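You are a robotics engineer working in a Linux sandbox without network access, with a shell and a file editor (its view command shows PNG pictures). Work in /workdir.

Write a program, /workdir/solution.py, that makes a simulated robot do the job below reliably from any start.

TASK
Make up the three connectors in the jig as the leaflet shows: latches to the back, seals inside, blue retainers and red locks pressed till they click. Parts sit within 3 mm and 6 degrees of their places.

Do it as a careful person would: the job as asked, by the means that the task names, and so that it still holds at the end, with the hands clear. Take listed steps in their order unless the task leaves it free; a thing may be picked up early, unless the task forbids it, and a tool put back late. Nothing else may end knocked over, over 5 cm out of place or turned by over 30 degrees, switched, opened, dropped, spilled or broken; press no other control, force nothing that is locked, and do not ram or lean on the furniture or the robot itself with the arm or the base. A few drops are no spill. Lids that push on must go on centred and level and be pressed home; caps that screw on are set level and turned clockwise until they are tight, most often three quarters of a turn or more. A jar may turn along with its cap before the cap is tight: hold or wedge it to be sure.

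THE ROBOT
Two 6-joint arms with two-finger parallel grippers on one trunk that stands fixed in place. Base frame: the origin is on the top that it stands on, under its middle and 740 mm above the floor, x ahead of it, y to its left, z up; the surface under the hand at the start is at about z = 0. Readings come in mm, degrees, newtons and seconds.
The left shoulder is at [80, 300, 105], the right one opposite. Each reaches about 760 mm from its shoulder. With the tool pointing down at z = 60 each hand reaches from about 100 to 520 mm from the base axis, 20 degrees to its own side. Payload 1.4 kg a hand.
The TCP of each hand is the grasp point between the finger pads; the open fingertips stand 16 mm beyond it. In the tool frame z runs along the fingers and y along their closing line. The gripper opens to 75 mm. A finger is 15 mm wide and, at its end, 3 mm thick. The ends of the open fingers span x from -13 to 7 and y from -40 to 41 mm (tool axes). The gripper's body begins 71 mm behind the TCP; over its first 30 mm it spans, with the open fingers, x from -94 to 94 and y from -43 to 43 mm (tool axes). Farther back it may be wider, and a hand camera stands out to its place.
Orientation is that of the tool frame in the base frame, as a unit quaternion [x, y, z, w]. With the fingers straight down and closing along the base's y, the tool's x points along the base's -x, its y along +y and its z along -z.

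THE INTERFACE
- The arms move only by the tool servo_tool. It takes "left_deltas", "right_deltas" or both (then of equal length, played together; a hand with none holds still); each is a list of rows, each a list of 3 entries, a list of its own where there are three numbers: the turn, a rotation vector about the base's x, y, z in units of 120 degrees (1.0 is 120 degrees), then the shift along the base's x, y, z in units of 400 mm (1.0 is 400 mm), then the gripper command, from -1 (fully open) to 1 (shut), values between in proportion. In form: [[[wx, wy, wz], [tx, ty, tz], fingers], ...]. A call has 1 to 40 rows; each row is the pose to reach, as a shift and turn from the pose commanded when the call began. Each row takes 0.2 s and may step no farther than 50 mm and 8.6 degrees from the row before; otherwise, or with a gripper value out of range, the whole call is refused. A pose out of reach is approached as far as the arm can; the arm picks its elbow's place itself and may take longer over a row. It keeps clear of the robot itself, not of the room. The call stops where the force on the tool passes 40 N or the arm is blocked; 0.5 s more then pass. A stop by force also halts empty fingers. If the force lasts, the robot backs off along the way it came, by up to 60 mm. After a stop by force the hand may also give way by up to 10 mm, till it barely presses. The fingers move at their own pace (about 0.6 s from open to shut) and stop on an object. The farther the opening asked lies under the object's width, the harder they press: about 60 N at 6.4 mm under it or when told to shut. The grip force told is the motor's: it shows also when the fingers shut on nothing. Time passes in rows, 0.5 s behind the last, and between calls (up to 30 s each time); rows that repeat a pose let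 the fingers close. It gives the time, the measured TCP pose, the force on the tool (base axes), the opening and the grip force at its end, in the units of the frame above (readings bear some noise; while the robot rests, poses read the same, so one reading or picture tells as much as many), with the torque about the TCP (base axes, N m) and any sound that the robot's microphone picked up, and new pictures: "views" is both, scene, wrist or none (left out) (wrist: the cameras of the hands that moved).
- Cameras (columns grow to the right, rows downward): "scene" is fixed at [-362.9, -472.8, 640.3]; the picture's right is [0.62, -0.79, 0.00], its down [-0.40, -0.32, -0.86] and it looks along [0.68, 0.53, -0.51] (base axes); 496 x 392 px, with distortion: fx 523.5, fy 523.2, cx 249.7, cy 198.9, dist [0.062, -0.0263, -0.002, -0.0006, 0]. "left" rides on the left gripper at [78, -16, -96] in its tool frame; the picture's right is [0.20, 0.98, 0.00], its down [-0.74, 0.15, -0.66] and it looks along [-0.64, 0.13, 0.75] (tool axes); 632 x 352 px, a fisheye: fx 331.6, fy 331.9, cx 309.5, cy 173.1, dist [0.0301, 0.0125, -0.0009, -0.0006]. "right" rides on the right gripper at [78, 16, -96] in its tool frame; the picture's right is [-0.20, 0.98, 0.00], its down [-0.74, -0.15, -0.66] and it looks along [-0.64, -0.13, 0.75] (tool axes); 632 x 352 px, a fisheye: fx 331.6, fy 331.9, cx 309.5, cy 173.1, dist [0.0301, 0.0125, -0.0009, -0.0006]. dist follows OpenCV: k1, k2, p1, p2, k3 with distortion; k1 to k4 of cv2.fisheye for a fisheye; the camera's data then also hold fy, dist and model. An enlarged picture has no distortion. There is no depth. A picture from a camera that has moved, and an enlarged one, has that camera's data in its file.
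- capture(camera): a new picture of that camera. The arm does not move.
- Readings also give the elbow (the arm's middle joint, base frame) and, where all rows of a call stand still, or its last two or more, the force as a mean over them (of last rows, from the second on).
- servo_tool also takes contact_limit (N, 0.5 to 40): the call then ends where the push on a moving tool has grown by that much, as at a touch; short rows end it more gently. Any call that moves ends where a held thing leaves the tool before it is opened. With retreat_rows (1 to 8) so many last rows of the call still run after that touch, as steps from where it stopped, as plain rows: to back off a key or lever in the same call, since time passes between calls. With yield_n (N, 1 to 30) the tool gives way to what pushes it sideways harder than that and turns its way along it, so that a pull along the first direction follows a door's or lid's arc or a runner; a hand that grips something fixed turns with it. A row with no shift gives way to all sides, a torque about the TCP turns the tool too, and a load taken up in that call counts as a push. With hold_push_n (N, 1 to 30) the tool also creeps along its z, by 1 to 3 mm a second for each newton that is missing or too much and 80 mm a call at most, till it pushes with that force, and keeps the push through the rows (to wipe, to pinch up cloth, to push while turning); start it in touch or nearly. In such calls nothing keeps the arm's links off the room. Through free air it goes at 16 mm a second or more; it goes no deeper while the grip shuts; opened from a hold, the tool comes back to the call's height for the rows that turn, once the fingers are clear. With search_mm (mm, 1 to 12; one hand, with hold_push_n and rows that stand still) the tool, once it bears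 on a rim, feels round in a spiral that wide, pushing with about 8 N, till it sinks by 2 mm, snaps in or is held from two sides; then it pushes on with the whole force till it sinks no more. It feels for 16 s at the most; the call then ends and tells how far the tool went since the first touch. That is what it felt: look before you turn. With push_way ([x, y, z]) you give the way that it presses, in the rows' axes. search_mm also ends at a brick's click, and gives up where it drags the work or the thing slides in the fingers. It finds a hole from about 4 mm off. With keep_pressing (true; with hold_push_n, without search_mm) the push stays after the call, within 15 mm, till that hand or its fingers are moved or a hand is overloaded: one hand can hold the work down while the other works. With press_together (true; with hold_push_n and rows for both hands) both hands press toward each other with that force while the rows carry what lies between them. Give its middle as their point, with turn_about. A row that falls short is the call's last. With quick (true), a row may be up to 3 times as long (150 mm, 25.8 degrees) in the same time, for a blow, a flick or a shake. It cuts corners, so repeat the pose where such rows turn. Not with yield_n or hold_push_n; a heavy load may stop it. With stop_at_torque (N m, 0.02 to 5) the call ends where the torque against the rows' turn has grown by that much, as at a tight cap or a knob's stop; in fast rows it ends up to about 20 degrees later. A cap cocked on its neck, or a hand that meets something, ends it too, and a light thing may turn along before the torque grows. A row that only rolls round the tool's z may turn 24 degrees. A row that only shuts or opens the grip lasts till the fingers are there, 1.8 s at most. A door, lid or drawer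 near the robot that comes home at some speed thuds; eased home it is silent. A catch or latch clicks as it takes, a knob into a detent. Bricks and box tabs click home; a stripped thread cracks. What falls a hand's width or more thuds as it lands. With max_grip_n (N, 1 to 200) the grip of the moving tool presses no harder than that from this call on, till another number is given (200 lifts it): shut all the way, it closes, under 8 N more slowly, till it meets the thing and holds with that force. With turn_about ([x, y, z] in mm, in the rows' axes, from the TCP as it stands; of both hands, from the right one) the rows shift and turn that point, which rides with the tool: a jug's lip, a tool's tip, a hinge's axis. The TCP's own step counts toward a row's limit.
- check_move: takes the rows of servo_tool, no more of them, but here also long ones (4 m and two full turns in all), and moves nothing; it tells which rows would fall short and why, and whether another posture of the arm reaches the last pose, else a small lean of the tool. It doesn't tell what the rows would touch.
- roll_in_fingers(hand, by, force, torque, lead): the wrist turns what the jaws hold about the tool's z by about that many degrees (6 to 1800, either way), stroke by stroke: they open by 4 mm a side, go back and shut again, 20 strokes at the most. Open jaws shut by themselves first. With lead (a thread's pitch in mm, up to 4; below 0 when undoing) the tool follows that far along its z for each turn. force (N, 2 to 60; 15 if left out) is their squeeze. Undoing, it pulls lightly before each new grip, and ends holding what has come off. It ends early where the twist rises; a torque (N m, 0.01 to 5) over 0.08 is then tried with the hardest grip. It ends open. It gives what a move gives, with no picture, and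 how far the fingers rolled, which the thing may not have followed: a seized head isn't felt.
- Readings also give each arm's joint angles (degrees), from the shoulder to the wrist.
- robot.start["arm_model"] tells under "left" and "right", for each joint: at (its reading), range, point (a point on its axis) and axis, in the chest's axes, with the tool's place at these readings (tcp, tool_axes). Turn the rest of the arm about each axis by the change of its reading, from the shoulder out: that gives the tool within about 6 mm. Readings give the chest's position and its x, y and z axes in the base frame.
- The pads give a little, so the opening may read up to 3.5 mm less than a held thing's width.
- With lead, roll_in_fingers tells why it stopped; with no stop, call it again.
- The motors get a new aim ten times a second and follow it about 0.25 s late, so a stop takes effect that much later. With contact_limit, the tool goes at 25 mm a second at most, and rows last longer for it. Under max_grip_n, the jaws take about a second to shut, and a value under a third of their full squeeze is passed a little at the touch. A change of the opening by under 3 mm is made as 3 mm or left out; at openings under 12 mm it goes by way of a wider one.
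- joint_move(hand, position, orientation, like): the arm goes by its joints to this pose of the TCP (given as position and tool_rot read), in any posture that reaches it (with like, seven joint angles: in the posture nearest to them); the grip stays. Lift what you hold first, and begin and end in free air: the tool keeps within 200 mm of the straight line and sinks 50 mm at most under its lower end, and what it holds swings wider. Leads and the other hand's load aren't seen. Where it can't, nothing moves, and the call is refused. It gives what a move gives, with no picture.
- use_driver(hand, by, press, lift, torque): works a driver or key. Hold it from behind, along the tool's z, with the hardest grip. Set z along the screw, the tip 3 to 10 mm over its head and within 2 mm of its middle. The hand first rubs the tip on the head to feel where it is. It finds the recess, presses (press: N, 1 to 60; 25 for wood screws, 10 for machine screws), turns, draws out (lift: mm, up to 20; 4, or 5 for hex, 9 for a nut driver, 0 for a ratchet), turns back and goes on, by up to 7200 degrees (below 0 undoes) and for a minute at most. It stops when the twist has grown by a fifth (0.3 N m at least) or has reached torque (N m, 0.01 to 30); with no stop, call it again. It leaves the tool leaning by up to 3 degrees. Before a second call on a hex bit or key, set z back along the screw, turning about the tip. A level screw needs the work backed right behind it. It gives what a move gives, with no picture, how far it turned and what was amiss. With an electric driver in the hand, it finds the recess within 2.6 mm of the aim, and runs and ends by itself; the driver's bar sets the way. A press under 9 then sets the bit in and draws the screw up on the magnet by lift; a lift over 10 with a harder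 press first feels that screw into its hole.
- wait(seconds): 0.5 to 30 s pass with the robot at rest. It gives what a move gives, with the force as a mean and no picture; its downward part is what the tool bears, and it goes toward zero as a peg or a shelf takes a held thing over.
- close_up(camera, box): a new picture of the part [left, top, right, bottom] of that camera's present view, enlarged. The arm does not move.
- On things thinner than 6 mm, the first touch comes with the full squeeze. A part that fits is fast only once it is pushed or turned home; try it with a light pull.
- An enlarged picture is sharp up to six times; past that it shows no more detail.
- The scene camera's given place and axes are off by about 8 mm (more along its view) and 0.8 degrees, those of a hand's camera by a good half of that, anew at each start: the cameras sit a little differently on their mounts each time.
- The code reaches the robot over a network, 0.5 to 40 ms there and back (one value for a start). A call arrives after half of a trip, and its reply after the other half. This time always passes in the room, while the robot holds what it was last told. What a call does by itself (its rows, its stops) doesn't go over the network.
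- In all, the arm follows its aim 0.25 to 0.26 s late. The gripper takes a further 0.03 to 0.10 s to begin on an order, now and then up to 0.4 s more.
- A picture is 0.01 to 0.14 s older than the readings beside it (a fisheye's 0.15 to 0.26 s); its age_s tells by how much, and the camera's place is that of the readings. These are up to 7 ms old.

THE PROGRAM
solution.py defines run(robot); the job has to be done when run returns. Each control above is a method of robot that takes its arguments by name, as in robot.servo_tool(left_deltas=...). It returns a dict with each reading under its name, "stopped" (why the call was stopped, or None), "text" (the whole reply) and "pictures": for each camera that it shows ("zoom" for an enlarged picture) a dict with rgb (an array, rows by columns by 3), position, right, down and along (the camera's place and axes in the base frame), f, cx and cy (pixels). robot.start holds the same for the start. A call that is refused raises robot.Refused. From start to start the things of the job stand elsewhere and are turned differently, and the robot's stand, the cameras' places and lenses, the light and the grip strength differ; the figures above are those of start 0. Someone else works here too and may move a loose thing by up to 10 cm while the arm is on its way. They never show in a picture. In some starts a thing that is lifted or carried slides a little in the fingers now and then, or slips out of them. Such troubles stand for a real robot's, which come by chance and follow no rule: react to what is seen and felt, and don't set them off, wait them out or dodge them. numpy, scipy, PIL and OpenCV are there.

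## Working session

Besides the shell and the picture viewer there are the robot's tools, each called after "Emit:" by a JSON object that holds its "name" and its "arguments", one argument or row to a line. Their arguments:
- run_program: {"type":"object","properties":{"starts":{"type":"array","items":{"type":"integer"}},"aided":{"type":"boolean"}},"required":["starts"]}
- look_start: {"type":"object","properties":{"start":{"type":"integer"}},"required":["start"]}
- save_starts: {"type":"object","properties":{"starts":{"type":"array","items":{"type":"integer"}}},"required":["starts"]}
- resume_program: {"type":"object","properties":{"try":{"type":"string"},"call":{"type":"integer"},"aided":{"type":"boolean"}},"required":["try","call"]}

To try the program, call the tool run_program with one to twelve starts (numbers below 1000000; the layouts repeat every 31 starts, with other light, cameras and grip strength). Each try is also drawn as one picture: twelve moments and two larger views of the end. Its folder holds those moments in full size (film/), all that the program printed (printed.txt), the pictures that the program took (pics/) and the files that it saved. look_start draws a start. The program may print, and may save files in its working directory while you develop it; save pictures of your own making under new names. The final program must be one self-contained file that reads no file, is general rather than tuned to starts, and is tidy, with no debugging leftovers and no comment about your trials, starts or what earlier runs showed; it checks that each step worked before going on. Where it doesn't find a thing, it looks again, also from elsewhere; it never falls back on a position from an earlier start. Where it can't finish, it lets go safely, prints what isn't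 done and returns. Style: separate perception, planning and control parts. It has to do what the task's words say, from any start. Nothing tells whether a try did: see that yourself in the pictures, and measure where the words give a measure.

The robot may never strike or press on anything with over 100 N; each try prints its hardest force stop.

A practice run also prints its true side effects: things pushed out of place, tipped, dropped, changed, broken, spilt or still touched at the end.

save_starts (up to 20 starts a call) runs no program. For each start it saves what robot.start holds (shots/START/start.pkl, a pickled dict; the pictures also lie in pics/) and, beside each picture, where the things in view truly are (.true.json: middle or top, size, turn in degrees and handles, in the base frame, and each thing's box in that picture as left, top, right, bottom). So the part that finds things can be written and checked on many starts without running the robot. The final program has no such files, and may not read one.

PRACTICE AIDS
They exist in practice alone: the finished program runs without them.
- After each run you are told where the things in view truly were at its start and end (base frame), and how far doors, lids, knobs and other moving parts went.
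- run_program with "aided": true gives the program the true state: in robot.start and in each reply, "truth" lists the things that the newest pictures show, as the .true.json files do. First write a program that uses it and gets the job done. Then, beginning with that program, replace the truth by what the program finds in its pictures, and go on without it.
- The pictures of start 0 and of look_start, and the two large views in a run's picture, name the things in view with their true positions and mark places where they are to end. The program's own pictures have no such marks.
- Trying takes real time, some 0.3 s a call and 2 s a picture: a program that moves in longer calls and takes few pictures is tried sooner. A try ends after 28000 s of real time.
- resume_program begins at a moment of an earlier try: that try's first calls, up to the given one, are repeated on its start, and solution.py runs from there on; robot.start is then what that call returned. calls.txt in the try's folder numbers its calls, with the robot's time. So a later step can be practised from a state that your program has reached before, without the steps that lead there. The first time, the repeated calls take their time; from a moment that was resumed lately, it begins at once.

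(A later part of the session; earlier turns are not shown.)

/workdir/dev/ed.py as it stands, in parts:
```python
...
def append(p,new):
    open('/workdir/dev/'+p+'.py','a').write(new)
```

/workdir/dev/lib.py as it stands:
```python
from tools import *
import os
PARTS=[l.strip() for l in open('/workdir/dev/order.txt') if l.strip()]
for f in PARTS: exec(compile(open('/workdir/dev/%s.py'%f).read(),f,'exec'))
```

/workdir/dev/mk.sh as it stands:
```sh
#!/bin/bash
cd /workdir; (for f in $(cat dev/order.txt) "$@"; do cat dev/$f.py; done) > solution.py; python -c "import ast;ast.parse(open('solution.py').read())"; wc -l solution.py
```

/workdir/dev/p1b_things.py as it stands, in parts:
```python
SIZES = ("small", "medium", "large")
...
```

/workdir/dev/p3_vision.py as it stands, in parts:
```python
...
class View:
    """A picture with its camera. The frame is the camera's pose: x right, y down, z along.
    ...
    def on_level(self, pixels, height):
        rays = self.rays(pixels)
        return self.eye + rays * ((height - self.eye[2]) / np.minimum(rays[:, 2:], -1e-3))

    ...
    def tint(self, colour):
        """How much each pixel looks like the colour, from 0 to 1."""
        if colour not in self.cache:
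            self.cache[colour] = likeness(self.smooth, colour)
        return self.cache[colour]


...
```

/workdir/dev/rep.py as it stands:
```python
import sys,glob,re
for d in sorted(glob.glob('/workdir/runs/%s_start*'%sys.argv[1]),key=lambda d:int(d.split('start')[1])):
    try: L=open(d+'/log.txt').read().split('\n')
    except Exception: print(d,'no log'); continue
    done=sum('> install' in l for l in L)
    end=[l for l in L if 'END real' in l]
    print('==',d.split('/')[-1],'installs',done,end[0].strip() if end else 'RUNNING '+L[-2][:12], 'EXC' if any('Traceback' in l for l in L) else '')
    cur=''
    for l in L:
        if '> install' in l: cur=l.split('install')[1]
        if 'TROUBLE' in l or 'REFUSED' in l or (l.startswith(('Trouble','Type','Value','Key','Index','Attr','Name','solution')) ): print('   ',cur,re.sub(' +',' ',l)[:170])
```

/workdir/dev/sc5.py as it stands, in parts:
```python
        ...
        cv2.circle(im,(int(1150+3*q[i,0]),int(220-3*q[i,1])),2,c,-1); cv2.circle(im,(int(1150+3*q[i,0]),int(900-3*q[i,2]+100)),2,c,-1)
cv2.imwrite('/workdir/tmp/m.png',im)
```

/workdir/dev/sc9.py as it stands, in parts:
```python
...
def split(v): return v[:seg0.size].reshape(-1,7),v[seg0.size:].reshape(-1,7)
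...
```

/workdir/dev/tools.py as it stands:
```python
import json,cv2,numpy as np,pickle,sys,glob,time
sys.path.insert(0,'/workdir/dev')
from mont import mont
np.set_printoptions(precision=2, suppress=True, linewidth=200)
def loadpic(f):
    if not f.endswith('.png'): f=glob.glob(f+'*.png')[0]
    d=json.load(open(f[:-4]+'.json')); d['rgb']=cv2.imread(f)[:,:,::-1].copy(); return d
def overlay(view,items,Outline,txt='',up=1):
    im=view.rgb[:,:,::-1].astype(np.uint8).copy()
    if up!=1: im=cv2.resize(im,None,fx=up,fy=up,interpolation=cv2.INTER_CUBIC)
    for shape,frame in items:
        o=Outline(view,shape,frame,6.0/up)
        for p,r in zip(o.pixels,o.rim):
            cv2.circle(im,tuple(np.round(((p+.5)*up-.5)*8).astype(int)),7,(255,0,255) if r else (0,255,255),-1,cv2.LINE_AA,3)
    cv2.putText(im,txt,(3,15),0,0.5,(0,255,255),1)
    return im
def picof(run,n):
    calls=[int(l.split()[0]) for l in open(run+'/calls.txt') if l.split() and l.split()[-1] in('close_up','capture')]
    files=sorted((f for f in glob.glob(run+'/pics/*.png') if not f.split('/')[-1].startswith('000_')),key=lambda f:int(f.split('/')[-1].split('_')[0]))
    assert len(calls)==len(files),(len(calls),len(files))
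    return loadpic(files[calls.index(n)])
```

Emit:
{"name": "run_program", "arguments": {
  "starts": [32,35,49,50,64,67],
  "aided": true
}}

```text
start 32: the program ran to its end; ended at 984 s after 678 calls; force stops 0; side effects: none; picture: runs/042_start32/film.png
truly, at the start (base frame, mm): small connector housing middle [365.0, 245.0, 18.0], turned -11.0 degrees; small wire seal middle [391.0, 88.0, 5.0], turned 55.0 degrees; medium connector housing middle [89.0, 168.0, 18.0], turned -143.0 degrees; medium wire seal middle [297.0, 398.0, 5.0], turned -178.0 degrees; large connector housing middle [272.0, 480.0, 18.0], turned 117.0 degrees; large wire seal middle [339.0, 175.0, 5.0], turned -25.0 degrees; small retainer middle [182.0, 183.0, 7.0], turned -37.0 degrees; small latch lock middle [185.0, -24.0, 5.0], turned 30.0 degrees; medium retainer middle [145.0, 45.0, 7.0], turned 82.0 degrees; medium latch lock middle [291.0, -25.0, 5.0], turned -36.0 degrees; large retainer middle [389.0, 176.0, 7.0], turned 89.0 degrees; large latch lock middle [200.0, 90.0, 5.0], turned -45.0 degrees; brake hub middle [308.0, -375.0, 9.0], turned -180.0 degrees; yellow wire reel middle [315.0, -458.0, 23.0], turned 180.0 degrees; blue wire reel middle [226.0, -375.0, 23.0], turned -180.0 degrees; leaflet middle [526.0, 87.0, 133.0], turned -92.0 degrees
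truly, at the end (base frame, mm): small connector housing middle [282.0, 230.0, 31.0], turned -90.0 degrees; small wire seal middle [275.0, 230.0, 38.0], turned 90.0 degrees; medium connector housing middle [282.0, 155.0, 31.0], turned -90.0 degrees; large connector housing middle [282.0, 70.0, 31.0], turned -90.0 degrees; large wire seal middle [275.0, 71.0, 38.0], turned -90.0 degrees; small retainer middle [275.0, 230.0, 50.0], turned 90.0 degrees; small latch lock middle [293.0, 230.0, 50.0], turned 90.0 degrees; medium retainer middle [275.0, 155.0, 50.0], turned 90.0 degrees; medium latch lock middle [293.0, 155.0, 50.0], turned 90.0 degrees; large retainer middle [275.0, 70.0, 50.0], turned 91.0 degrees; large latch lock middle [293.0, 70.0, 50.0], turned 92.0 degrees; blue wire reel middle [226.0, -375.0, 23.0], turned -180.0 degrees; white wire reel middle [226.0, -464.0, 23.0], turned -180.0 degrees; brake hub middle [308.0, -375.0, 9.0], turned -180.0 degrees; yellow wire reel middle [315.0, -458.0, 23.0], turned 180.0 degrees; brake hub middle [371.0, -512.0, 9.0], turned -180.0 degrees
Trying again, as the large seal is no longer where it was.
All three connectors are made up.

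start 35: the program ran to its end; ended at 1171 s after 851 calls; force stops 0; side effects: none; picture: runs/042_start35/film.png
truly, at the start (base frame, mm): small connector housing middle [121.0, 96.0, 18.0], turned 8.0 degrees; small wire seal middle [350.0, 243.0, 5.0], turned -49.0 degrees; medium connector housing middle [338.0, 325.0, 18.0], turned 69.0 degrees; medium wire seal middle [306.0, 431.0, 5.0], turned -24.0 degrees; large connector housing middle [183.0, 421.0, 18.0], turned 15.0 degrees; large wire seal middle [345.0, 170.0, 5.0], turned -33.0 degrees; small retainer middle [299.0, -56.0, 7.0], turned 0.0 degrees; small latch lock middle [205.0, 131.0, 5.0], turned -178.0 degrees; medium retainer middle [247.0, -197.0, 7.0], turned 28.0 degrees; medium latch lock middle [230.0, 292.0, 5.0], turned -58.0 degrees; large retainer middle [221.0, -45.0, 7.0], turned -31.0 degrees; large latch lock middle [379.0, -17.0, 5.0], turned 91.0 degrees; brake hub middle [308.0, -375.0, 9.0], turned -180.0 degrees; yellow wire reel middle [315.0, -458.0, 23.0], turned 180.0 degrees; blue wire reel middle [226.0, -375.0, 23.0], turned -180.0 degrees; leaflet middle [576.0, 158.0, 133.0], turned -78.0 degrees
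truly, at the end (base frame, mm): small connector housing middle [282.0, 230.0, 31.0], turned -90.0 degrees; medium connector housing middle [282.0, 155.0, 31.0], turned -90.0 degrees; medium wire seal middle [276.0, 154.0, 38.0], turned -90.0 degrees; large connector housing middle [282.0, 70.0, 31.0], turned -90.0 degrees; small retainer middle [275.0, 230.0, 50.0], turned 90.0 degrees; small latch lock middle [293.0, 230.0, 50.0], turned 91.0 degrees; medium retainer middle [275.0, 155.0, 50.0], turned 90.0 degrees; medium latch lock middle [293.0, 155.0, 50.0], turned 91.0 degrees; large retainer middle [275.0, 70.0, 50.0], turned 91.0 degrees; large latch lock middle [293.0, 70.0, 50.0], turned 91.0 degrees; blue wire reel middle [226.0, -375.0, 23.0], turned -180.0 degrees; white wire reel middle [226.0, -464.0, 23.0], turned -180.0 degrees; brake hub middle [308.0, -375.0, 9.0], turned -180.0 degrees; yellow wire reel middle [315.0, -458.0, 23.0], turned 180.0 degrees; brake hub middle [371.0, -512.0, 9.0], turned -180.0 degrees; brake hub middle [371.0, -585.0, 9.0], turned -180.0 degrees
Trying again, as the medium seal is no longer where it was.
Trying again, as a finger came down on something at the small lock.
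Trying again, as a finger came down on something at the small lock.
All three connectors are made up.

start 49: the program ran to its end; ended at 1008 s after 693 calls; force stops 0; side effects: none; picture: runs/042_start49/film.png
truly, at the start (base frame, mm): small connector housing middle [414.0, 391.0, 18.0], turned 163.0 degrees; small wire seal middle [95.0, 447.0, 5.0], turned 19.0 degrees; medium connector housing middle [163.0, 389.0, 18.0], turned 46.0 degrees; medium wire seal middle [384.0, -11.0, 5.0], turned 174.0 degrees; large connector housing middle [331.0, 427.0, 18.0], turned 38.0 degrees; large wire seal middle [144.0, 235.0, 5.0], turned 32.0 degrees; small retainer middle [311.0, 57.0, 7.0], turned 29.0 degrees; small latch lock middle [220.0, 92.0, 5.0], turned -81.0 degrees; medium retainer middle [291.0, -43.0, 7.0], turned 23.0 degrees; medium latch lock middle [65.0, 119.0, 5.0], turned -67.0 degrees; large retainer middle [354.0, 299.0, 7.0], turned -57.0 degrees; large latch lock middle [154.0, 108.0, 5.0], turned -102.0 degrees; yellow wire reel middle [315.0, -358.0, 23.0], turned 180.0 degrees; brake hub middle [308.0, -275.0, 9.0], turned -180.0 degrees; brake hub middle [371.0, -412.0, 9.0], turned -180.0 degrees; leaflet middle [568.0, 288.0, 133.0], turned -90.0 degrees
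truly, at the end (base frame, mm): medium connector housing middle [282.0, 255.0, 31.0], turned -91.0 degrees; medium wire seal middle [275.0, 255.0, 38.0], turned -91.0 degrees; large connector housing middle [282.0, 170.0, 31.0], turned -90.0 degrees; large wire seal middle [275.0, 169.0, 38.0], turned 90.0 degrees; small retainer middle [275.0, 330.0, 50.0], turned 90.0 degrees; small latch lock middle [293.0, 330.0, 50.0], turned 89.0 degrees; medium retainer middle [275.0, 255.0, 50.0], turned 89.0 degrees; medium latch lock middle [293.0, 255.0, 50.0], turned 89.0 degrees; large retainer middle [275.0, 170.0, 50.0], turned -90.0 degrees; large latch lock middle [293.0, 170.0, 50.0], turned 90.0 degrees; white wire reel middle [226.0, -364.0, 23.0], turned -180.0 degrees; blue wire reel middle [226.0, -275.0, 23.0], turned -180.0 degrees; yellow wire reel middle [315.0, -358.0, 23.0], turned 180.0 degrees; brake hub middle [308.0, -275.0, 9.0], turned -180.0 degrees; brake hub middle [371.0, -412.0, 9.0], turned -180.0 degrees; brake hub middle [371.0, -485.0, 9.0], turned -180.0 degrees
All three connectors are made up.

start 50: the program ran to its end; ended at 877 s after 623 calls; force stops 0; side effects: none; picture: runs/042_start50/film.png
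truly, at the start (base frame, mm): small connector housing middle [138.0, 419.0, 18.0], turned 146.0 degrees; small wire seal middle [317.0, 439.0, 5.0], turned -91.0 degrees; medium connector housing middle [388.0, 301.0, 18.0], turned 177.0 degrees; medium wire seal middle [261.0, 536.0, 5.0], turned -103.0 degrees; large connector housing middle [199.0, 279.0, 18.0], turned 166.0 degrees; large wire seal middle [378.0, 511.0, 5.0], turned 160.0 degrees; small retainer middle [327.0, 130.0, 7.0], turned -162.0 degrees; small latch lock middle [79.0, 135.0, 5.0], turned 123.0 degrees; medium retainer middle [127.0, 18.0, 7.0], turned -17.0 degrees; medium latch lock middle [245.0, 424.0, 5.0], turned -18.0 degrees; large retainer middle [144.0, 191.0, 7.0], turned -76.0 degrees; large latch lock middle [348.0, 9.0, 5.0], turned -131.0 degrees; yellow wire reel middle [315.0, -358.0, 23.0], turned 180.0 degrees; brake hub middle [308.0, -275.0, 9.0], turned -180.0 degrees; brake hub middle [371.0, -412.0, 9.0], turned -180.0 degrees; blue wire reel middle [226.0, -275.0, 23.0], turned -180.0 degrees
truly, at the end (base frame, mm): small connector housing middle [282.0, 330.0, 31.0], turned -90.0 degrees; medium connector housing middle [282.0, 255.0, 31.0], turned -90.0 degrees; large connector housing middle [282.0, 170.0, 31.0], turned -90.0 degrees; small retainer middle [275.0, 330.0, 50.0], turned -90.0 degrees; small latch lock middle [293.0, 330.0, 50.0], turned 89.0 degrees; medium retainer middle [275.0, 255.0, 50.0], turned 90.0 degrees; medium latch lock middle [293.0, 255.0, 50.0], turned 91.0 degrees; large retainer middle [275.0, 170.0, 50.0], turned -90.0 degrees; large latch lock middle [293.0, 170.0, 50.0], turned 90.0 degrees; white wire reel middle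 [226.0, -364.0, 23.0], turned -180.0 degrees; blue wire reel middle [226.0, -275.0, 23.0], turned -180.0 degrees; yellow wire reel middle [315.0, -358.0, 23.0], turned 180.0 degrees; brake hub middle [308.0, -275.0, 9.0], turned -180.0 degrees; brake hub middle [371.0, -412.0, 9.0], turned -180.0 degrees; brake hub middle [371.0, -485.0, 9.0], turned -180.0 degrees; wire guide middle [368.0, -558.0, 30.0], turned -90.0 degrees
All three connectors are made up.

start 64: the program ran to its end; ended at 1189 s after 886 calls; force stops 0; side effects: none; picture: runs/042_start64/film.png
truly, at the start (base frame, mm): small connector housing middle [361.0, 437.0, 18.0], turned 110.0 degrees; small wire seal middle [369.0, 212.0, 5.0], turned -150.0 degrees; medium connector housing middle [211.0, 171.0, 18.0], turned 168.0 degrees; medium wire seal middle [255.0, 446.0, 5.0], turned 109.0 degrees; large connector housing middle [206.0, 238.0, 18.0], turned 56.0 degrees; large wire seal middle [175.0, 458.0, 5.0], turned -21.0 degrees; small retainer middle [361.0, -137.0, 7.0], turned 40.0 degrees; small latch lock middle [351.0, 89.0, 9.0], turned -140.0 degrees; medium retainer middle [209.0, -154.0, 7.0], turned 48.0 degrees; medium latch lock middle [210.0, 36.0, 5.0], turned -2.0 degrees; large retainer middle [151.0, 21.0, 7.0], turned 4.0 degrees; large latch lock middle [34.0, 182.0, 5.0], turned -87.0 degrees; brake hub middle [308.0, -375.0, 9.0], turned -180.0 degrees; leaflet middle [555.0, 187.0, 133.0], turned -104.0 degrees; yellow wire reel middle [315.0, -458.0, 23.0], turned 180.0 degrees; blue wire reel middle [226.0, -375.0, 23.0], turned -180.0 degrees
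truly, at the end (base frame, mm): small connector housing middle [282.0, 230.0, 31.0], turned -90.0 degrees; medium connector housing middle [282.0, 155.0, 31.0], turned -90.0 degrees; large connector housing middle [282.0, 70.0, 31.0], turned -90.0 degrees; small retainer middle [275.0, 230.0, 50.0], turned 90.0 degrees; small latch lock middle [293.0, 230.0, 50.0], turned -90.0 degrees; medium retainer middle [275.0, 155.0, 50.0], turned 91.0 degrees; medium latch lock middle [293.0, 155.0, 50.0], turned 90.0 degrees; large retainer middle [275.0, 70.0, 50.0], turned 91.0 degrees; large latch lock middle [293.0, 70.0, 50.0], turned 90.0 degrees; blue wire reel middle [226.0, -375.0, 23.0], turned -180.0 degrees; white wire reel middle [226.0, -464.0, 23.0], turned -180.0 degrees; brake hub middle [308.0, -375.0, 9.0], turned -180.0 degrees; yellow wire reel middle [315.0, -458.0, 23.0], turned 180.0 degrees; brake hub middle [371.0, -512.0, 9.0], turned -180.0 degrees; brake hub middle [371.0, -585.0, 9.0], turned -180.0 degrees; wire guide middle [368.0, -658.0, 30.0], turned -90.0 degrees
Trying again, as the large seal is no longer where it was.
All three connectors are made up.

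start 67: the program ran to its end; ended at 1197 s after 835 calls; force stops 0; side effects: none; picture: runs/042_start67/film.png
truly, at the start (base frame, mm): small connector housing middle [353.0, 304.0, 18.0], turned -38.0 degrees; small wire seal middle [238.0, 306.0, 5.0], turned -28.0 degrees; medium connector housing middle [271.0, 450.0, 18.0], turned 48.0 degrees; medium wire seal middle [378.0, -60.0, 5.0], turned -9.0 degrees; large connector housing middle [162.0, 155.0, 18.0], turned 169.0 degrees; large wire seal middle [139.0, 311.0, 5.0], turned -112.0 degrees; small retainer middle [200.0, -176.0, 7.0], turned 37.0 degrees; small latch lock middle [113.0, 240.0, 5.0], turned -93.0 degrees; medium retainer middle [279.0, -130.0, 7.0], turned -164.0 degrees; medium latch lock middle [209.0, 32.0, 5.0], turned -140.0 degrees; large retainer middle [373.0, 145.0, 7.0], turned 3.0 degrees; large latch lock middle [384.0, -19.0, 5.0], turned 26.0 degrees; brake hub middle [308.0, -375.0, 9.0], turned -180.0 degrees; yellow wire reel middle [315.0, -458.0, 23.0], turned 180.0 degrees; blue wire reel middle [226.0, -375.0, 23.0], turned -180.0 degrees; leaflet middle [557.0, 137.0, 133.0], turned -95.0 degrees
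truly, at the end (base frame, mm): small connector housing middle [282.0, 230.0, 31.0], turned -90.0 degrees; medium connector housing middle [282.0, 155.0, 31.0], turned -90.0 degrees; large connector housing middle [282.0, 70.0, 31.0], turned -90.0 degrees; small retainer middle [275.0, 230.0, 50.0], turned 90.0 degrees; small latch lock middle [293.0, 230.0, 50.0], turned 91.0 degrees; medium retainer middle [275.0, 155.0, 50.0], turned 90.0 degrees; medium latch lock middle [293.0, 155.0, 50.0], turned 90.0 degrees; large retainer middle [275.0, 70.0, 50.0], turned 91.0 degrees; large latch lock middle [293.0, 70.0, 50.0], turned 91.0 degrees; blue wire reel middle [226.0, -375.0, 23.0], turned -180.0 degrees; white wire reel middle [226.0, -464.0, 23.0], turned -180.0 degrees; brake hub middle [308.0, -375.0, 9.0], turned -180.0 degrees; yellow wire reel middle [315.0, -458.0, 23.0], turned 180.0 degrees; brake hub middle [371.0, -512.0, 9.0], turned -180.0 degrees; brake hub middle [371.0, -585.0, 9.0], turned -180.0 degrees; wire guide middle [368.0, -658.0, 30.0], turned -90.0 degrees
Trying again, as there is less room at the large lock than it seemed.
Trying again, as the small seal is no longer where it was.
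All three connectors are made up.
```

```bash
cd /workdir; python dev/rep.py 042 | cut -c1-150; grep -c "press_with_tips left (housing" runs/042_start*/log.txt; mkdir -p dev/good042; for p in $(cat dev/order.txt); do cp dev/$p.py dev/good042/; done; dev/mk.sh; cp solution.py dev/good042/solution.py; grep -n -i "truth\|pickle\|open(\|debug\|trial\|start [0-9]\|TODO" solution.py; awk 'length>120' solution.py | wc -l; python -m pyflakes solution.py 2>&1 | head; md5sum solution.py
```

```text
== 042_start32 installs 12 678  983.5  END real 2059 cpu 141 pics 187 rss 702 
     (seal, 2)  225 305.3 # TROUBLE the large seal is no longer where it was
== 042_start35 installs 12 851 1170.9  END real 2367 cpu 161 pics 220 rss 557 
     (seal, 1)  394 532.7 # TROUBLE the medium seal is no longer where it was
     (lock, 0)  746 1011.8 # TROUBLE a finger came down on something at the small lock
     (lock, 0)  779 1071.2 # TROUBLE a finger came down on something at the small lock
== 042_start49 installs 12 693 1007.8  END real 1956 cpu 84 pics 168 rss 618 
== 042_start50 installs 12 623  877.1  END real 1772 cpu 82 pics 154 rss 532 
== 042_start64 installs 12 886 1188.6  END real 2371 cpu 185 pics 239 rss 619 
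     (seal, 2)  239 280.8 # TROUBLE the large seal is no longer where it was
== 042_start67 installs 12 835 1196.7  END real 2313 cpu 111 pics 198 rss 546 
     (lock, 2)  301 373.3 # TROUBLE there is less room at the large lock than it seemed
     (seal, 0)  456 615.7 # TROUBLE the small seal is no longer where it was
runs/042_start32/log.txt:0
runs/042_start35/log.txt:0
runs/042_start49/log.txt:0
runs/042_start50/log.txt:2
runs/042_start64/log.txt:0
runs/042_start67/log.txt:0
2352 solution.py
0
python3.13: No module named pyflakes
e96ab6b0c24731c3207b5d2fe8cbc6d5  solution.py
```

Emit:
{"name": "run_program", "arguments": {
  "starts": [20,21,22,23,24,25]
}}

```text
start 20: the program ran to its end; ended at 931 s after 674 calls; force stops 0; side effects: none; picture: runs/043_start20/film.png
truly, at the start (base frame, mm): small connector housing middle [289.0, 518.0, 18.0], turned 83.0 degrees; medium connector housing middle [214.0, 337.0, 18.0], turned -114.0 degrees; medium wire seal middle [426.0, 535.0, 5.0], turned -118.0 degrees; large connector housing middle [362.0, 426.0, 18.0], turned -60.0 degrees; large wire seal middle [214.0, 175.0, 5.0], turned 108.0 degrees; small retainer middle [399.0, -4.0, 7.0], turned 114.0 degrees; medium retainer middle [180.0, -45.0, 7.0], turned 112.0 degrees; large retainer middle [276.0, -25.0, 7.0], turned 29.0 degrees; large latch lock middle [295.0, -146.0, 5.0], turned -168.0 degrees; brake hub middle [308.0, -325.0, 9.0], turned -180.0 degrees; yellow wire reel middle [315.0, -408.0, 23.0], turned 180.0 degrees; leaflet middle [567.0, 187.0, 133.0], turned -94.0 degrees; blue wire reel middle [226.0, -325.0, 23.0], turned -180.0 degrees; brake hub middle [371.0, -462.0, 9.0], turned -180.0 degrees;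 white wire reel middle [226.0, -414.0, 23.0], turned -180.0 degrees; brake hub middle [371.0, -535.0, 9.0], turned -180.0 degrees
truly, at the end (base frame, mm): small connector housing middle [282.0, 280.0, 31.0], turned -90.0 degrees; medium connector housing middle [282.0, 205.0, 31.0], turned -90.0 degrees; medium wire seal middle [275.0, 206.0, 38.0], turned -90.0 degrees; large connector housing middle [282.0, 120.0, 31.0], turned -90.0 degrees; small retainer middle [275.0, 280.0, 50.0], turned -89.0 degrees; small latch lock middle [293.0, 280.0, 50.0], turned 90.0 degrees; medium retainer middle [275.0, 205.0, 50.0], turned 90.0 degrees; medium latch lock middle [293.0, 205.0, 50.0], turned 90.0 degrees; large retainer middle [275.0, 120.0, 50.0], turned 90.0 degrees; large latch lock middle [293.0, 120.0, 50.0], turned 93.0 degrees; white wire reel middle [226.0, -414.0, 23.0], turned -180.0 degrees; blue wire reel middle [226.0, -325.0, 23.0], turned -180.0 degrees; yellow wire reel middle [315.0, -408.0, 23.0], turned 180.0 degrees; brake hub middle [308.0, -325.0, 9.0], turned -180.0 degrees; brake hub middle [371.0, -462.0, 9.0], turned -180.0 degrees; brake hub middle [371.0, -535.0, 9.0], turned -180.0 degrees
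Trying again, as the medium seal is no longer where it was.
Trying again, as the medium retainer is no longer where it was.
All three connectors are made up.

start 21: the program ran to its end; ended at 1568 s after 1075 calls; force stops 0; side effects: none; picture: runs/043_start21/film.png
truly, at the start (base frame, mm): small connector housing middle [210.0, 391.0, 18.0], turned 164.0 degrees; medium connector housing middle [415.0, 504.0, 18.0], turned -149.0 degrees; medium wire seal middle [312.0, -40.0, 5.0], turned -162.0 degrees; large connector housing middle [145.0, 247.0, 18.0], turned -62.0 degrees; large wire seal middle [348.0, 379.0, 5.0], turned 23.0 degrees; small retainer middle [167.0, -23.0, 7.0], turned 77.0 degrees; small latch lock middle [160.0, 164.0, 5.0], turned 135.0 degrees; medium retainer middle [353.0, 200.0, 7.0], turned 90.0 degrees; medium latch lock middle [215.0, 104.0, 5.0], turned 91.0 degrees; large retainer middle [413.0, -89.0, 7.0], turned 15.0 degrees; large latch lock middle [394.0, -40.0, 5.0], turned -126.0 degrees; brake hub middle [308.0, -375.0, 9.0], turned -180.0 degrees; yellow wire reel middle [315.0, -458.0, 23.0], turned 180.0 degrees; blue wire reel middle [226.0, -375.0, 23.0], turned -180.0 degrees; leaflet middle [562.0, 134.0, 133.0], turned -93.0 degrees; brake hub middle [371.0, -512.0, 9.0], turned -180.0 degrees
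truly, at the end (base frame, mm): small connector housing middle [282.0, 230.0, 31.0], turned -90.0 degrees; medium connector housing middle [282.0, 155.0, 31.0], turned -90.0 degrees; large connector housing middle [282.0, 70.0, 31.0], turned -90.0 degrees; small retainer middle [275.0, 230.0, 50.0], turned 90.0 degrees; small latch lock middle [293.0, 230.0, 50.0], turned 91.0 degrees; medium retainer middle [275.0, 155.0, 50.0], turned 90.0 degrees; medium latch lock middle [293.0, 155.0, 50.0], turned 91.0 degrees; large retainer middle [275.0, 70.0, 50.0], turned 90.0 degrees; large latch lock middle [293.0, 70.0, 50.0], turned 92.0 degrees; blue wire reel middle [226.0, -375.0, 23.0], turned -180.0 degrees; white wire reel middle [226.0, -464.0, 23.0], turned -180.0 degrees; brake hub middle [308.0, -375.0, 9.0], turned -180.0 degrees; yellow wire reel middle [315.0, -458.0, 23.0], turned 180.0 degrees; brake hub middle [371.0, -512.0, 9.0], turned -180.0 degrees; brake hub middle [371.0, -585.0, 9.0], turned -180.0 degrees; wire guide middle [368.0, -658.0, 30.0], turned -90.0 degrees
Trying again, as the medium seal sits too deep between the fingers.
Trying again, as the medium retainer is no longer where it was.
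Trying again, as the medium lock is no longer where it was.
Trying again, as the medium lock is no longer where it was.
Trying again, as the medium lock is no longer where it was.
All three connectors are made up.

start 22: the program ran to its end; ended at 996 s after 801 calls; force stops 0; side effects: none; picture: runs/043_start22/film.png
truly, at the start (base frame, mm): small connector housing middle [333.0, 85.0, 18.0], turned -41.0 degrees; small wire seal middle [348.0, 173.0, 5.0], turned 114.0 degrees; medium connector housing middle [367.0, 346.0, 18.0], turned 18.0 degrees; medium wire seal middle [265.0, -112.0, 5.0], turned -115.0 degrees; large connector housing middle [257.0, 377.0, 18.0], turned -176.0 degrees; large wire seal middle [194.0, 464.0, 5.0], turned 118.0 degrees; small retainer middle [182.0, 218.0, 7.0], turned 152.0 degrees; small latch lock middle [186.0, -4.0, 5.0], turned 115.0 degrees; medium retainer middle [118.0, 107.0, 7.0], turned -114.0 degrees; medium latch lock middle [333.0, -79.0, 5.0], turned -12.0 degrees; large retainer middle [201.0, 142.0, 7.0], turned -77.0 degrees; large latch lock middle [546.0, -17.0, 5.0], turned 5.0 degrees; leaflet middle [537.0, 263.0, 133.0], turned -88.0 degrees; brake hub middle [308.0, -375.0, 9.0], turned -180.0 degrees; yellow wire reel middle [315.0, -458.0, 23.0], turned 180.0 degrees; blue wire reel middle [226.0, -375.0, 23.0], turned -180.0 degrees
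truly, at the end (base frame, mm): small connector housing middle [282.0, 230.0, 31.0], turned -90.0 degrees; small wire seal middle [275.0, 230.0, 38.0], turned 90.0 degrees; medium connector housing middle [282.0, 155.0, 31.0], turned -91.0 degrees; medium wire seal middle [275.0, 155.0, 38.0], turned -91.0 degrees; large connector housing middle [282.0, 70.0, 31.0], turned -90.0 degrees; small retainer middle [275.0, 230.0, 50.0], turned -89.0 degrees; small latch lock middle [293.0, 230.0, 50.0], turned 91.0 degrees; medium retainer middle [275.0, 155.0, 50.0], turned -91.0 degrees; medium latch lock middle [293.0, 155.0, 50.0], turned 89.0 degrees; large retainer middle [275.0, 70.0, 50.0], turned -89.0 degrees; large latch lock middle [293.0, 70.0, 50.0], turned 90.0 degrees; blue wire reel middle [226.0, -375.0, 23.0], turned -180.0 degrees; white wire reel middle [226.0, -464.0, 23.0], turned -180.0 degrees; brake hub middle [308.0, -375.0, 9.0], turned -180.0 degrees; yellow wire reel middle [315.0, -458.0, 23.0], turned 180.0 degrees; brake hub middle [371.0, -512.0, 9.0], turned -180.0 degrees
All three connectors are made up.

start 23: the program ran to its end; ended at 1076 s after 743 calls; force stops 0; side effects: none; picture: runs/043_start23/film.png
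truly, at the start (base frame, mm): small connector housing middle [294.0, 500.0, 18.0], turned 146.0 degrees; medium wire seal middle [363.0, 341.0, 5.0], turned 79.0 degrees; large connector housing middle [219.0, 72.0, 18.0], turned -73.0 degrees; large wire seal middle [380.0, 241.0, 5.0], turned 171.0 degrees; small retainer middle [148.0, -10.0, 7.0], turned -104.0 degrees; small latch lock middle [272.0, 346.0, 5.0], turned -25.0 degrees; medium retainer middle [320.0, -43.0, 7.0], turned -25.0 degrees; medium latch lock middle [334.0, 157.0, 5.0], turned -27.0 degrees; large retainer middle [205.0, 193.0, 7.0], turned 140.0 degrees; large latch lock middle [409.0, 89.0, 5.0], turned -7.0 degrees; brake hub middle [308.0, -375.0, 9.0], turned -180.0 degrees; leaflet middle [573.0, 186.0, 133.0], turned -91.0 degrees; yellow wire reel middle [315.0, -458.0, 23.0], turned 180.0 degrees; blue wire reel middle [226.0, -375.0, 23.0], turned -180.0 degrees; brake hub middle [371.0, -512.0, 9.0], turned -180.0 degrees; white wire reel middle [226.0, -464.0, 23.0], turned -180.0 degrees
truly, at the end (base frame, mm): small connector housing middle [282.0, 230.0, 31.0], turned -90.0 degrees; small wire seal middle [275.0, 230.0, 38.0], turned 90.0 degrees; medium connector housing middle [282.0, 155.0, 31.0], turned -90.0 degrees; medium wire seal middle [275.0, 155.0, 38.0], turned 91.0 degrees; large connector housing middle [282.0, 70.0, 31.0], turned -90.0 degrees; large wire seal middle [275.0, 70.0, 38.0], turned -90.0 degrees; small retainer middle [275.0, 230.0, 50.0], turned -89.0 degrees; small latch lock middle [293.0, 230.0, 50.0], turned 90.0 degrees; medium retainer middle [275.0, 155.0, 50.0], turned 90.0 degrees; medium latch lock middle [293.0, 155.0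, 50.0], turned 91.0 degrees; large retainer middle [275.0, 70.0, 50.0], turned 90.0 degrees; large latch lock middle [293.0, 70.0, 50.0], turned 90.0 degrees; blue wire reel middle [226.0, -375.0, 23.0], turned -180.0 degrees; white wire reel middle [226.0, -464.0, 23.0], turned -180.0 degrees; brake hub middle [308.0, -375.0, 9.0], turned -180.0 degrees; yellow wire reel middle [315.0, -458.0, 23.0], turned 180.0 degrees
Trying again, as the medium lock would not swing in the fingers.
All three connectors are made up.

start 24: the program ran to its end; ended at 927 s after 663 calls; force stops 0; side effects: none; picture: runs/043_start24/film.png
truly, at the start (base frame, mm): small connector housing middle [298.0, 595.0, 18.0], turned 108.0 degrees; small wire seal middle [203.0, 445.0, 5.0], turned 45.0 degrees; medium connector housing middle [229.0, 632.0, 18.0], turned 111.0 degrees; medium wire seal middle [396.0, 76.0, 5.0], turned 87.0 degrees; large connector housing middle [231.0, 507.0, 18.0], turned -120.0 degrees; large wire seal middle [410.0, 362.0, 5.0], turned 101.0 degrees; small retainer middle [257.0, 36.0, 7.0], turned -66.0 degrees; small latch lock middle [334.0, 376.0, 5.0], turned 152.0 degrees; medium retainer middle [235.0, 147.0, 7.0], turned -89.0 degrees; medium latch lock middle [77.0, 565.0, 5.0], turned 8.0 degrees; large retainer middle [111.0, 62.0, 7.0], turned 97.0 degrees; large latch lock middle [318.0, 165.0, 5.0], turned 138.0 degrees; brake hub middle [371.0, -312.0, 9.0], turned -180.0 degrees; yellow wire reel middle [315.0, -258.0, 23.0], turned 180.0 degrees; leaflet middle [545.0, 305.0, 133.0], turned -90.0 degrees; brake hub middle [371.0, -385.0, 9.0], turned -180.0 degrees
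truly, at the end (base frame, mm): small connector housing middle [282.0, 430.0, 31.0], turned -90.0 degrees; medium connector housing middle [282.0, 355.0, 31.0], turned -90.0 degrees; medium wire seal middle [275.0, 355.0, 38.0], turned 90.0 degrees; large connector housing middle [282.0, 270.0, 31.0], turned -91.0 degrees; large wire seal middle [275.0, 270.0, 38.0], turned 90.0 degrees; small retainer middle [275.0, 430.0, 50.0], turned -90.0 degrees; small latch lock middle [293.0, 430.0, 50.0], turned 90.0 degrees; medium retainer middle [275.0, 355.0, 50.0], turned -91.0 degrees; medium latch lock middle [293.0, 355.0, 50.0], turned 90.0 degrees; large retainer middle [275.0, 270.0, 50.0], turned 90.0 degrees; large latch lock middle [293.0, 270.0, 50.0], turned 88.0 degrees; white wire reel middle [226.0, -264.0, 23.0], turned -180.0 degrees; yellow wire reel middle [315.0, -258.0, 23.0], turned 180.0 degrees; wire guide middle [368.0, -458.0, 30.0], turned -90.0 degrees; brake hub middle [371.0, -385.0, 9.0], turned -180.0 degrees; brake hub middle [371.0, -312.0, 9.0], turned -180.0 degrees
Trying again, as no free way for the left arm.
All three connectors are made up.

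start 25: the program ran to its end; ended at 1033 s after 710 calls; force stops 0; side effects: none; picture: runs/043_start25/film.png
truly, at the start (base frame, mm): small connector housing middle [388.0, 434.0, 18.0], turned 115.0 degrees; small wire seal middle [403.0, 157.0, 5.0], turned -43.0 degrees; medium connector housing middle [339.0, 289.0, 18.0], turned -129.0 degrees; medium wire seal middle [450.0, 468.0, 5.0], turned 159.0 degrees; large connector housing middle [87.0, 498.0, 18.0], turned 84.0 degrees; large wire seal middle [168.0, 479.0, 5.0], turned -60.0 degrees; small retainer middle [213.0, -23.0, 7.0], turned -169.0 degrees; small latch lock middle [330.0, 46.0, 5.0], turned 173.0 degrees; medium retainer middle [341.0, -53.0, 7.0], turned -53.0 degrees; medium latch lock middle [411.0, 329.0, 5.0], turned 136.0 degrees; large retainer middle [154.0, 309.0, 7.0], turned -68.0 degrees; large latch lock middle [229.0, 432.0, 5.0], turned -152.0 degrees; yellow wire reel middle [315.0, -358.0, 23.0], turned 180.0 degrees; brake hub middle [308.0, -275.0, 9.0], turned -180.0 degrees; leaflet middle [546.0, 209.0, 133.0], turned -91.0 degrees; brake hub middle [371.0, -412.0, 9.0], turned -180.0 degrees
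truly, at the end (base frame, mm): small connector housing middle [282.0, 330.0, 31.0], turned -90.0 degrees; medium connector housing middle [282.0, 255.0, 31.0], turned -90.0 degrees; medium wire seal middle [275.0, 256.0, 38.0], turned 90.0 degrees; large connector housing middle [282.0, 170.0, 31.0], turned -90.0 degrees; small retainer middle [275.0, 330.0, 50.0], turned -89.0 degrees; small latch lock middle [293.0, 330.0, 50.0], turned 91.0 degrees; medium retainer middle [275.0, 255.0, 50.0], turned 90.0 degrees; medium latch lock middle [293.0, 255.0, 50.0], turned 89.0 degrees; large retainer middle [275.0, 170.0, 50.0], turned 90.0 degrees; large latch lock middle [293.0, 170.0, 50.0], turned 91.0 degrees; white wire reel middle [226.0, -364.0, 23.0], turned -180.0 degrees; blue wire reel middle [226.0, -275.0, 23.0], turned -180.0 degrees; yellow wire reel middle [315.0, -358.0, 23.0], turned 180.0 degrees; brake hub middle [308.0, -275.0, 9.0], turned -180.0 degrees; brake hub middle [371.0, -485.0, 9.0], turned -180.0 degrees; wire guide middle [368.0, -558.0, 30.0], turned -90.0 degrees
Trying again, as the medium retainer is no longer where it was.
Trying again, as there is less room at the medium retainer than it seemed.
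All three connectors are made up.
```

View /workdir/runs/043_start21/film.png

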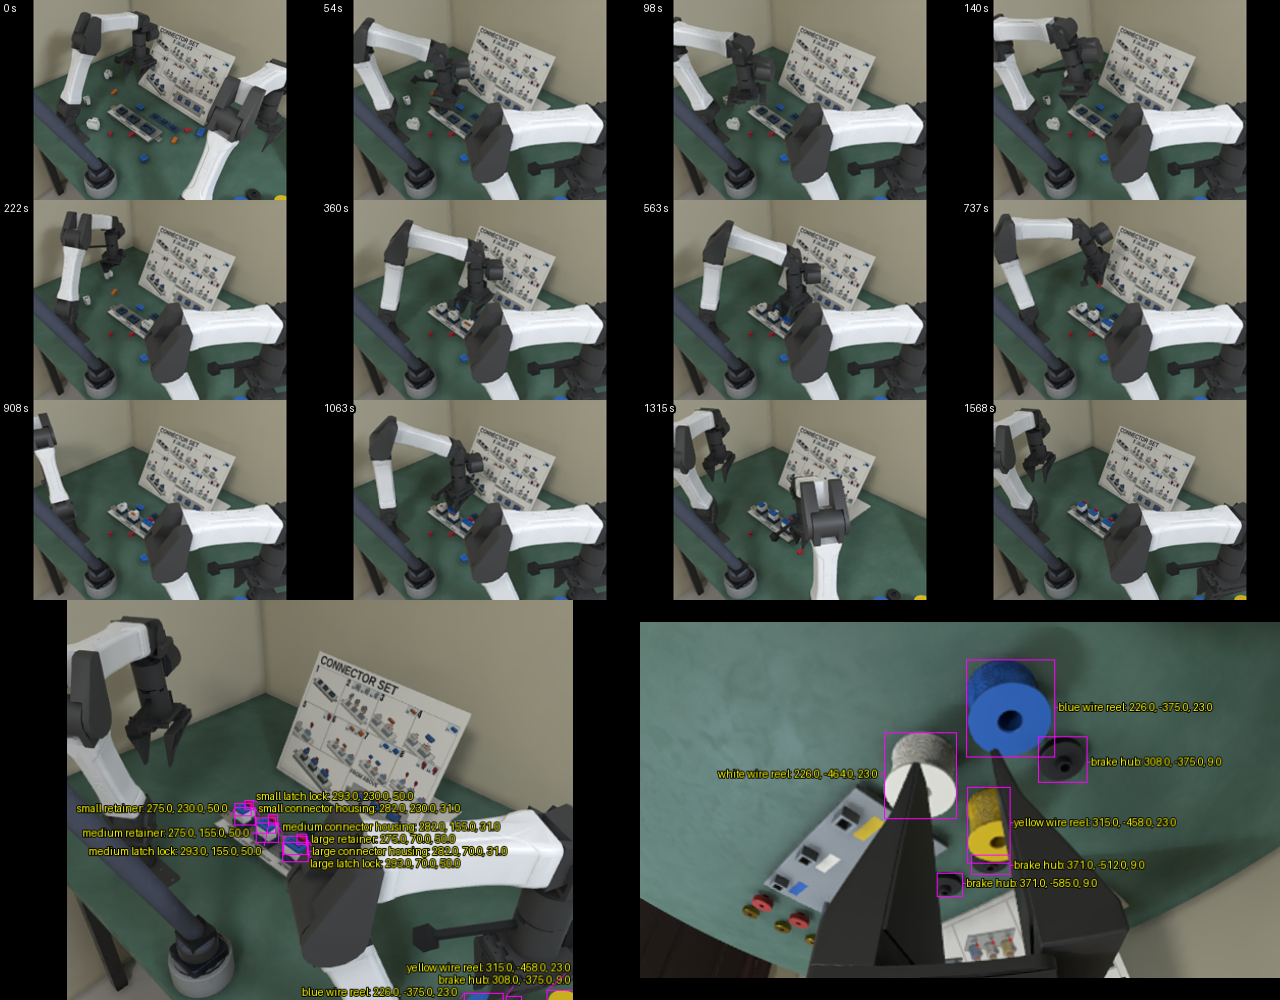

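```bash
cd /workdir; ls runs/043_start21 runs/043_start21/film; cat runs/043_start21/printed.txt; grep -v "servo_tool$\|close_up$\|capture$\|check_move$\|joint_move$" runs/043_start21/calls.txt | head; ls runs/043_start21/pics | grep -c png
```

```text
runs/043_start21:
calls.txt
film
film.png
pics
printed.txt
solution.py

runs/043_start21/film:
00_0s.png
01_54s.png
02_98s.png
03_140s.png
04_222s.png
05_360s.png
06_563s.png
07_737s.png
08_908s.png
09_1063s.png
10_1315s.png
11_1568s.png
Trying again, as the medium seal sits too deep between the fingers.
Trying again, as the medium retainer is no longer where it was.
Trying again, as the medium lock is no longer where it was.
Trying again, as the medium lock is no longer where it was.
Trying again, as the medium lock is no longer where it was.
All three connectors are made up.
280
```

```bash
cd /workdir; cat > dev/seals.py <<'EOF'
from lib import *
run=sys.argv[1]; ims=[]
for item in sys.argv[2:]:
    s,y0=item.split(':'); y0=float(y0); last={}
    files=sorted(glob.glob('/workdir/runs/%s_start%s/pics/*_zoom.png'%(run,s)),key=lambda f:int(f.split('/')[-1].split('_')[0]))
    for f in files:
        v=View(loadpic(f)); p=v.on_level(v.size/2,48)[0]
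        for k,dy in enumerate((75,0,-85)):
            if abs(p[0]-277)<22 and abs(p[1]-y0-dy)<22:
                t=v.tint('orange')>0.5; h,w=t.shape
                if t[h//4:3*h//4,w//4:3*w//4].mean()>0.06: last[k]=f
    for k in range(3):
        im=cv2.resize(cv2.imread(last[k]),(260,260)) if k in last else np.zeros((260,260,3),np.uint8)
        cv2.putText(im,'%s %s'%(s,SIZES[k]),(4,18),0,0.6,(0,255,255),2); ims.append(im)
while len(ims)%6: ims.append(ims[0]*0)
cv2.imwrite('/workdir/tmp/m.png',np.vstack([np.hstack(ims[i:i+6]) for i in range(0,len(ims),6)]))
EOF
cd dev; python seals.py 043 20:205 21:155 22:155 23:155 24:355 25:255
```

```text
(no output)
```

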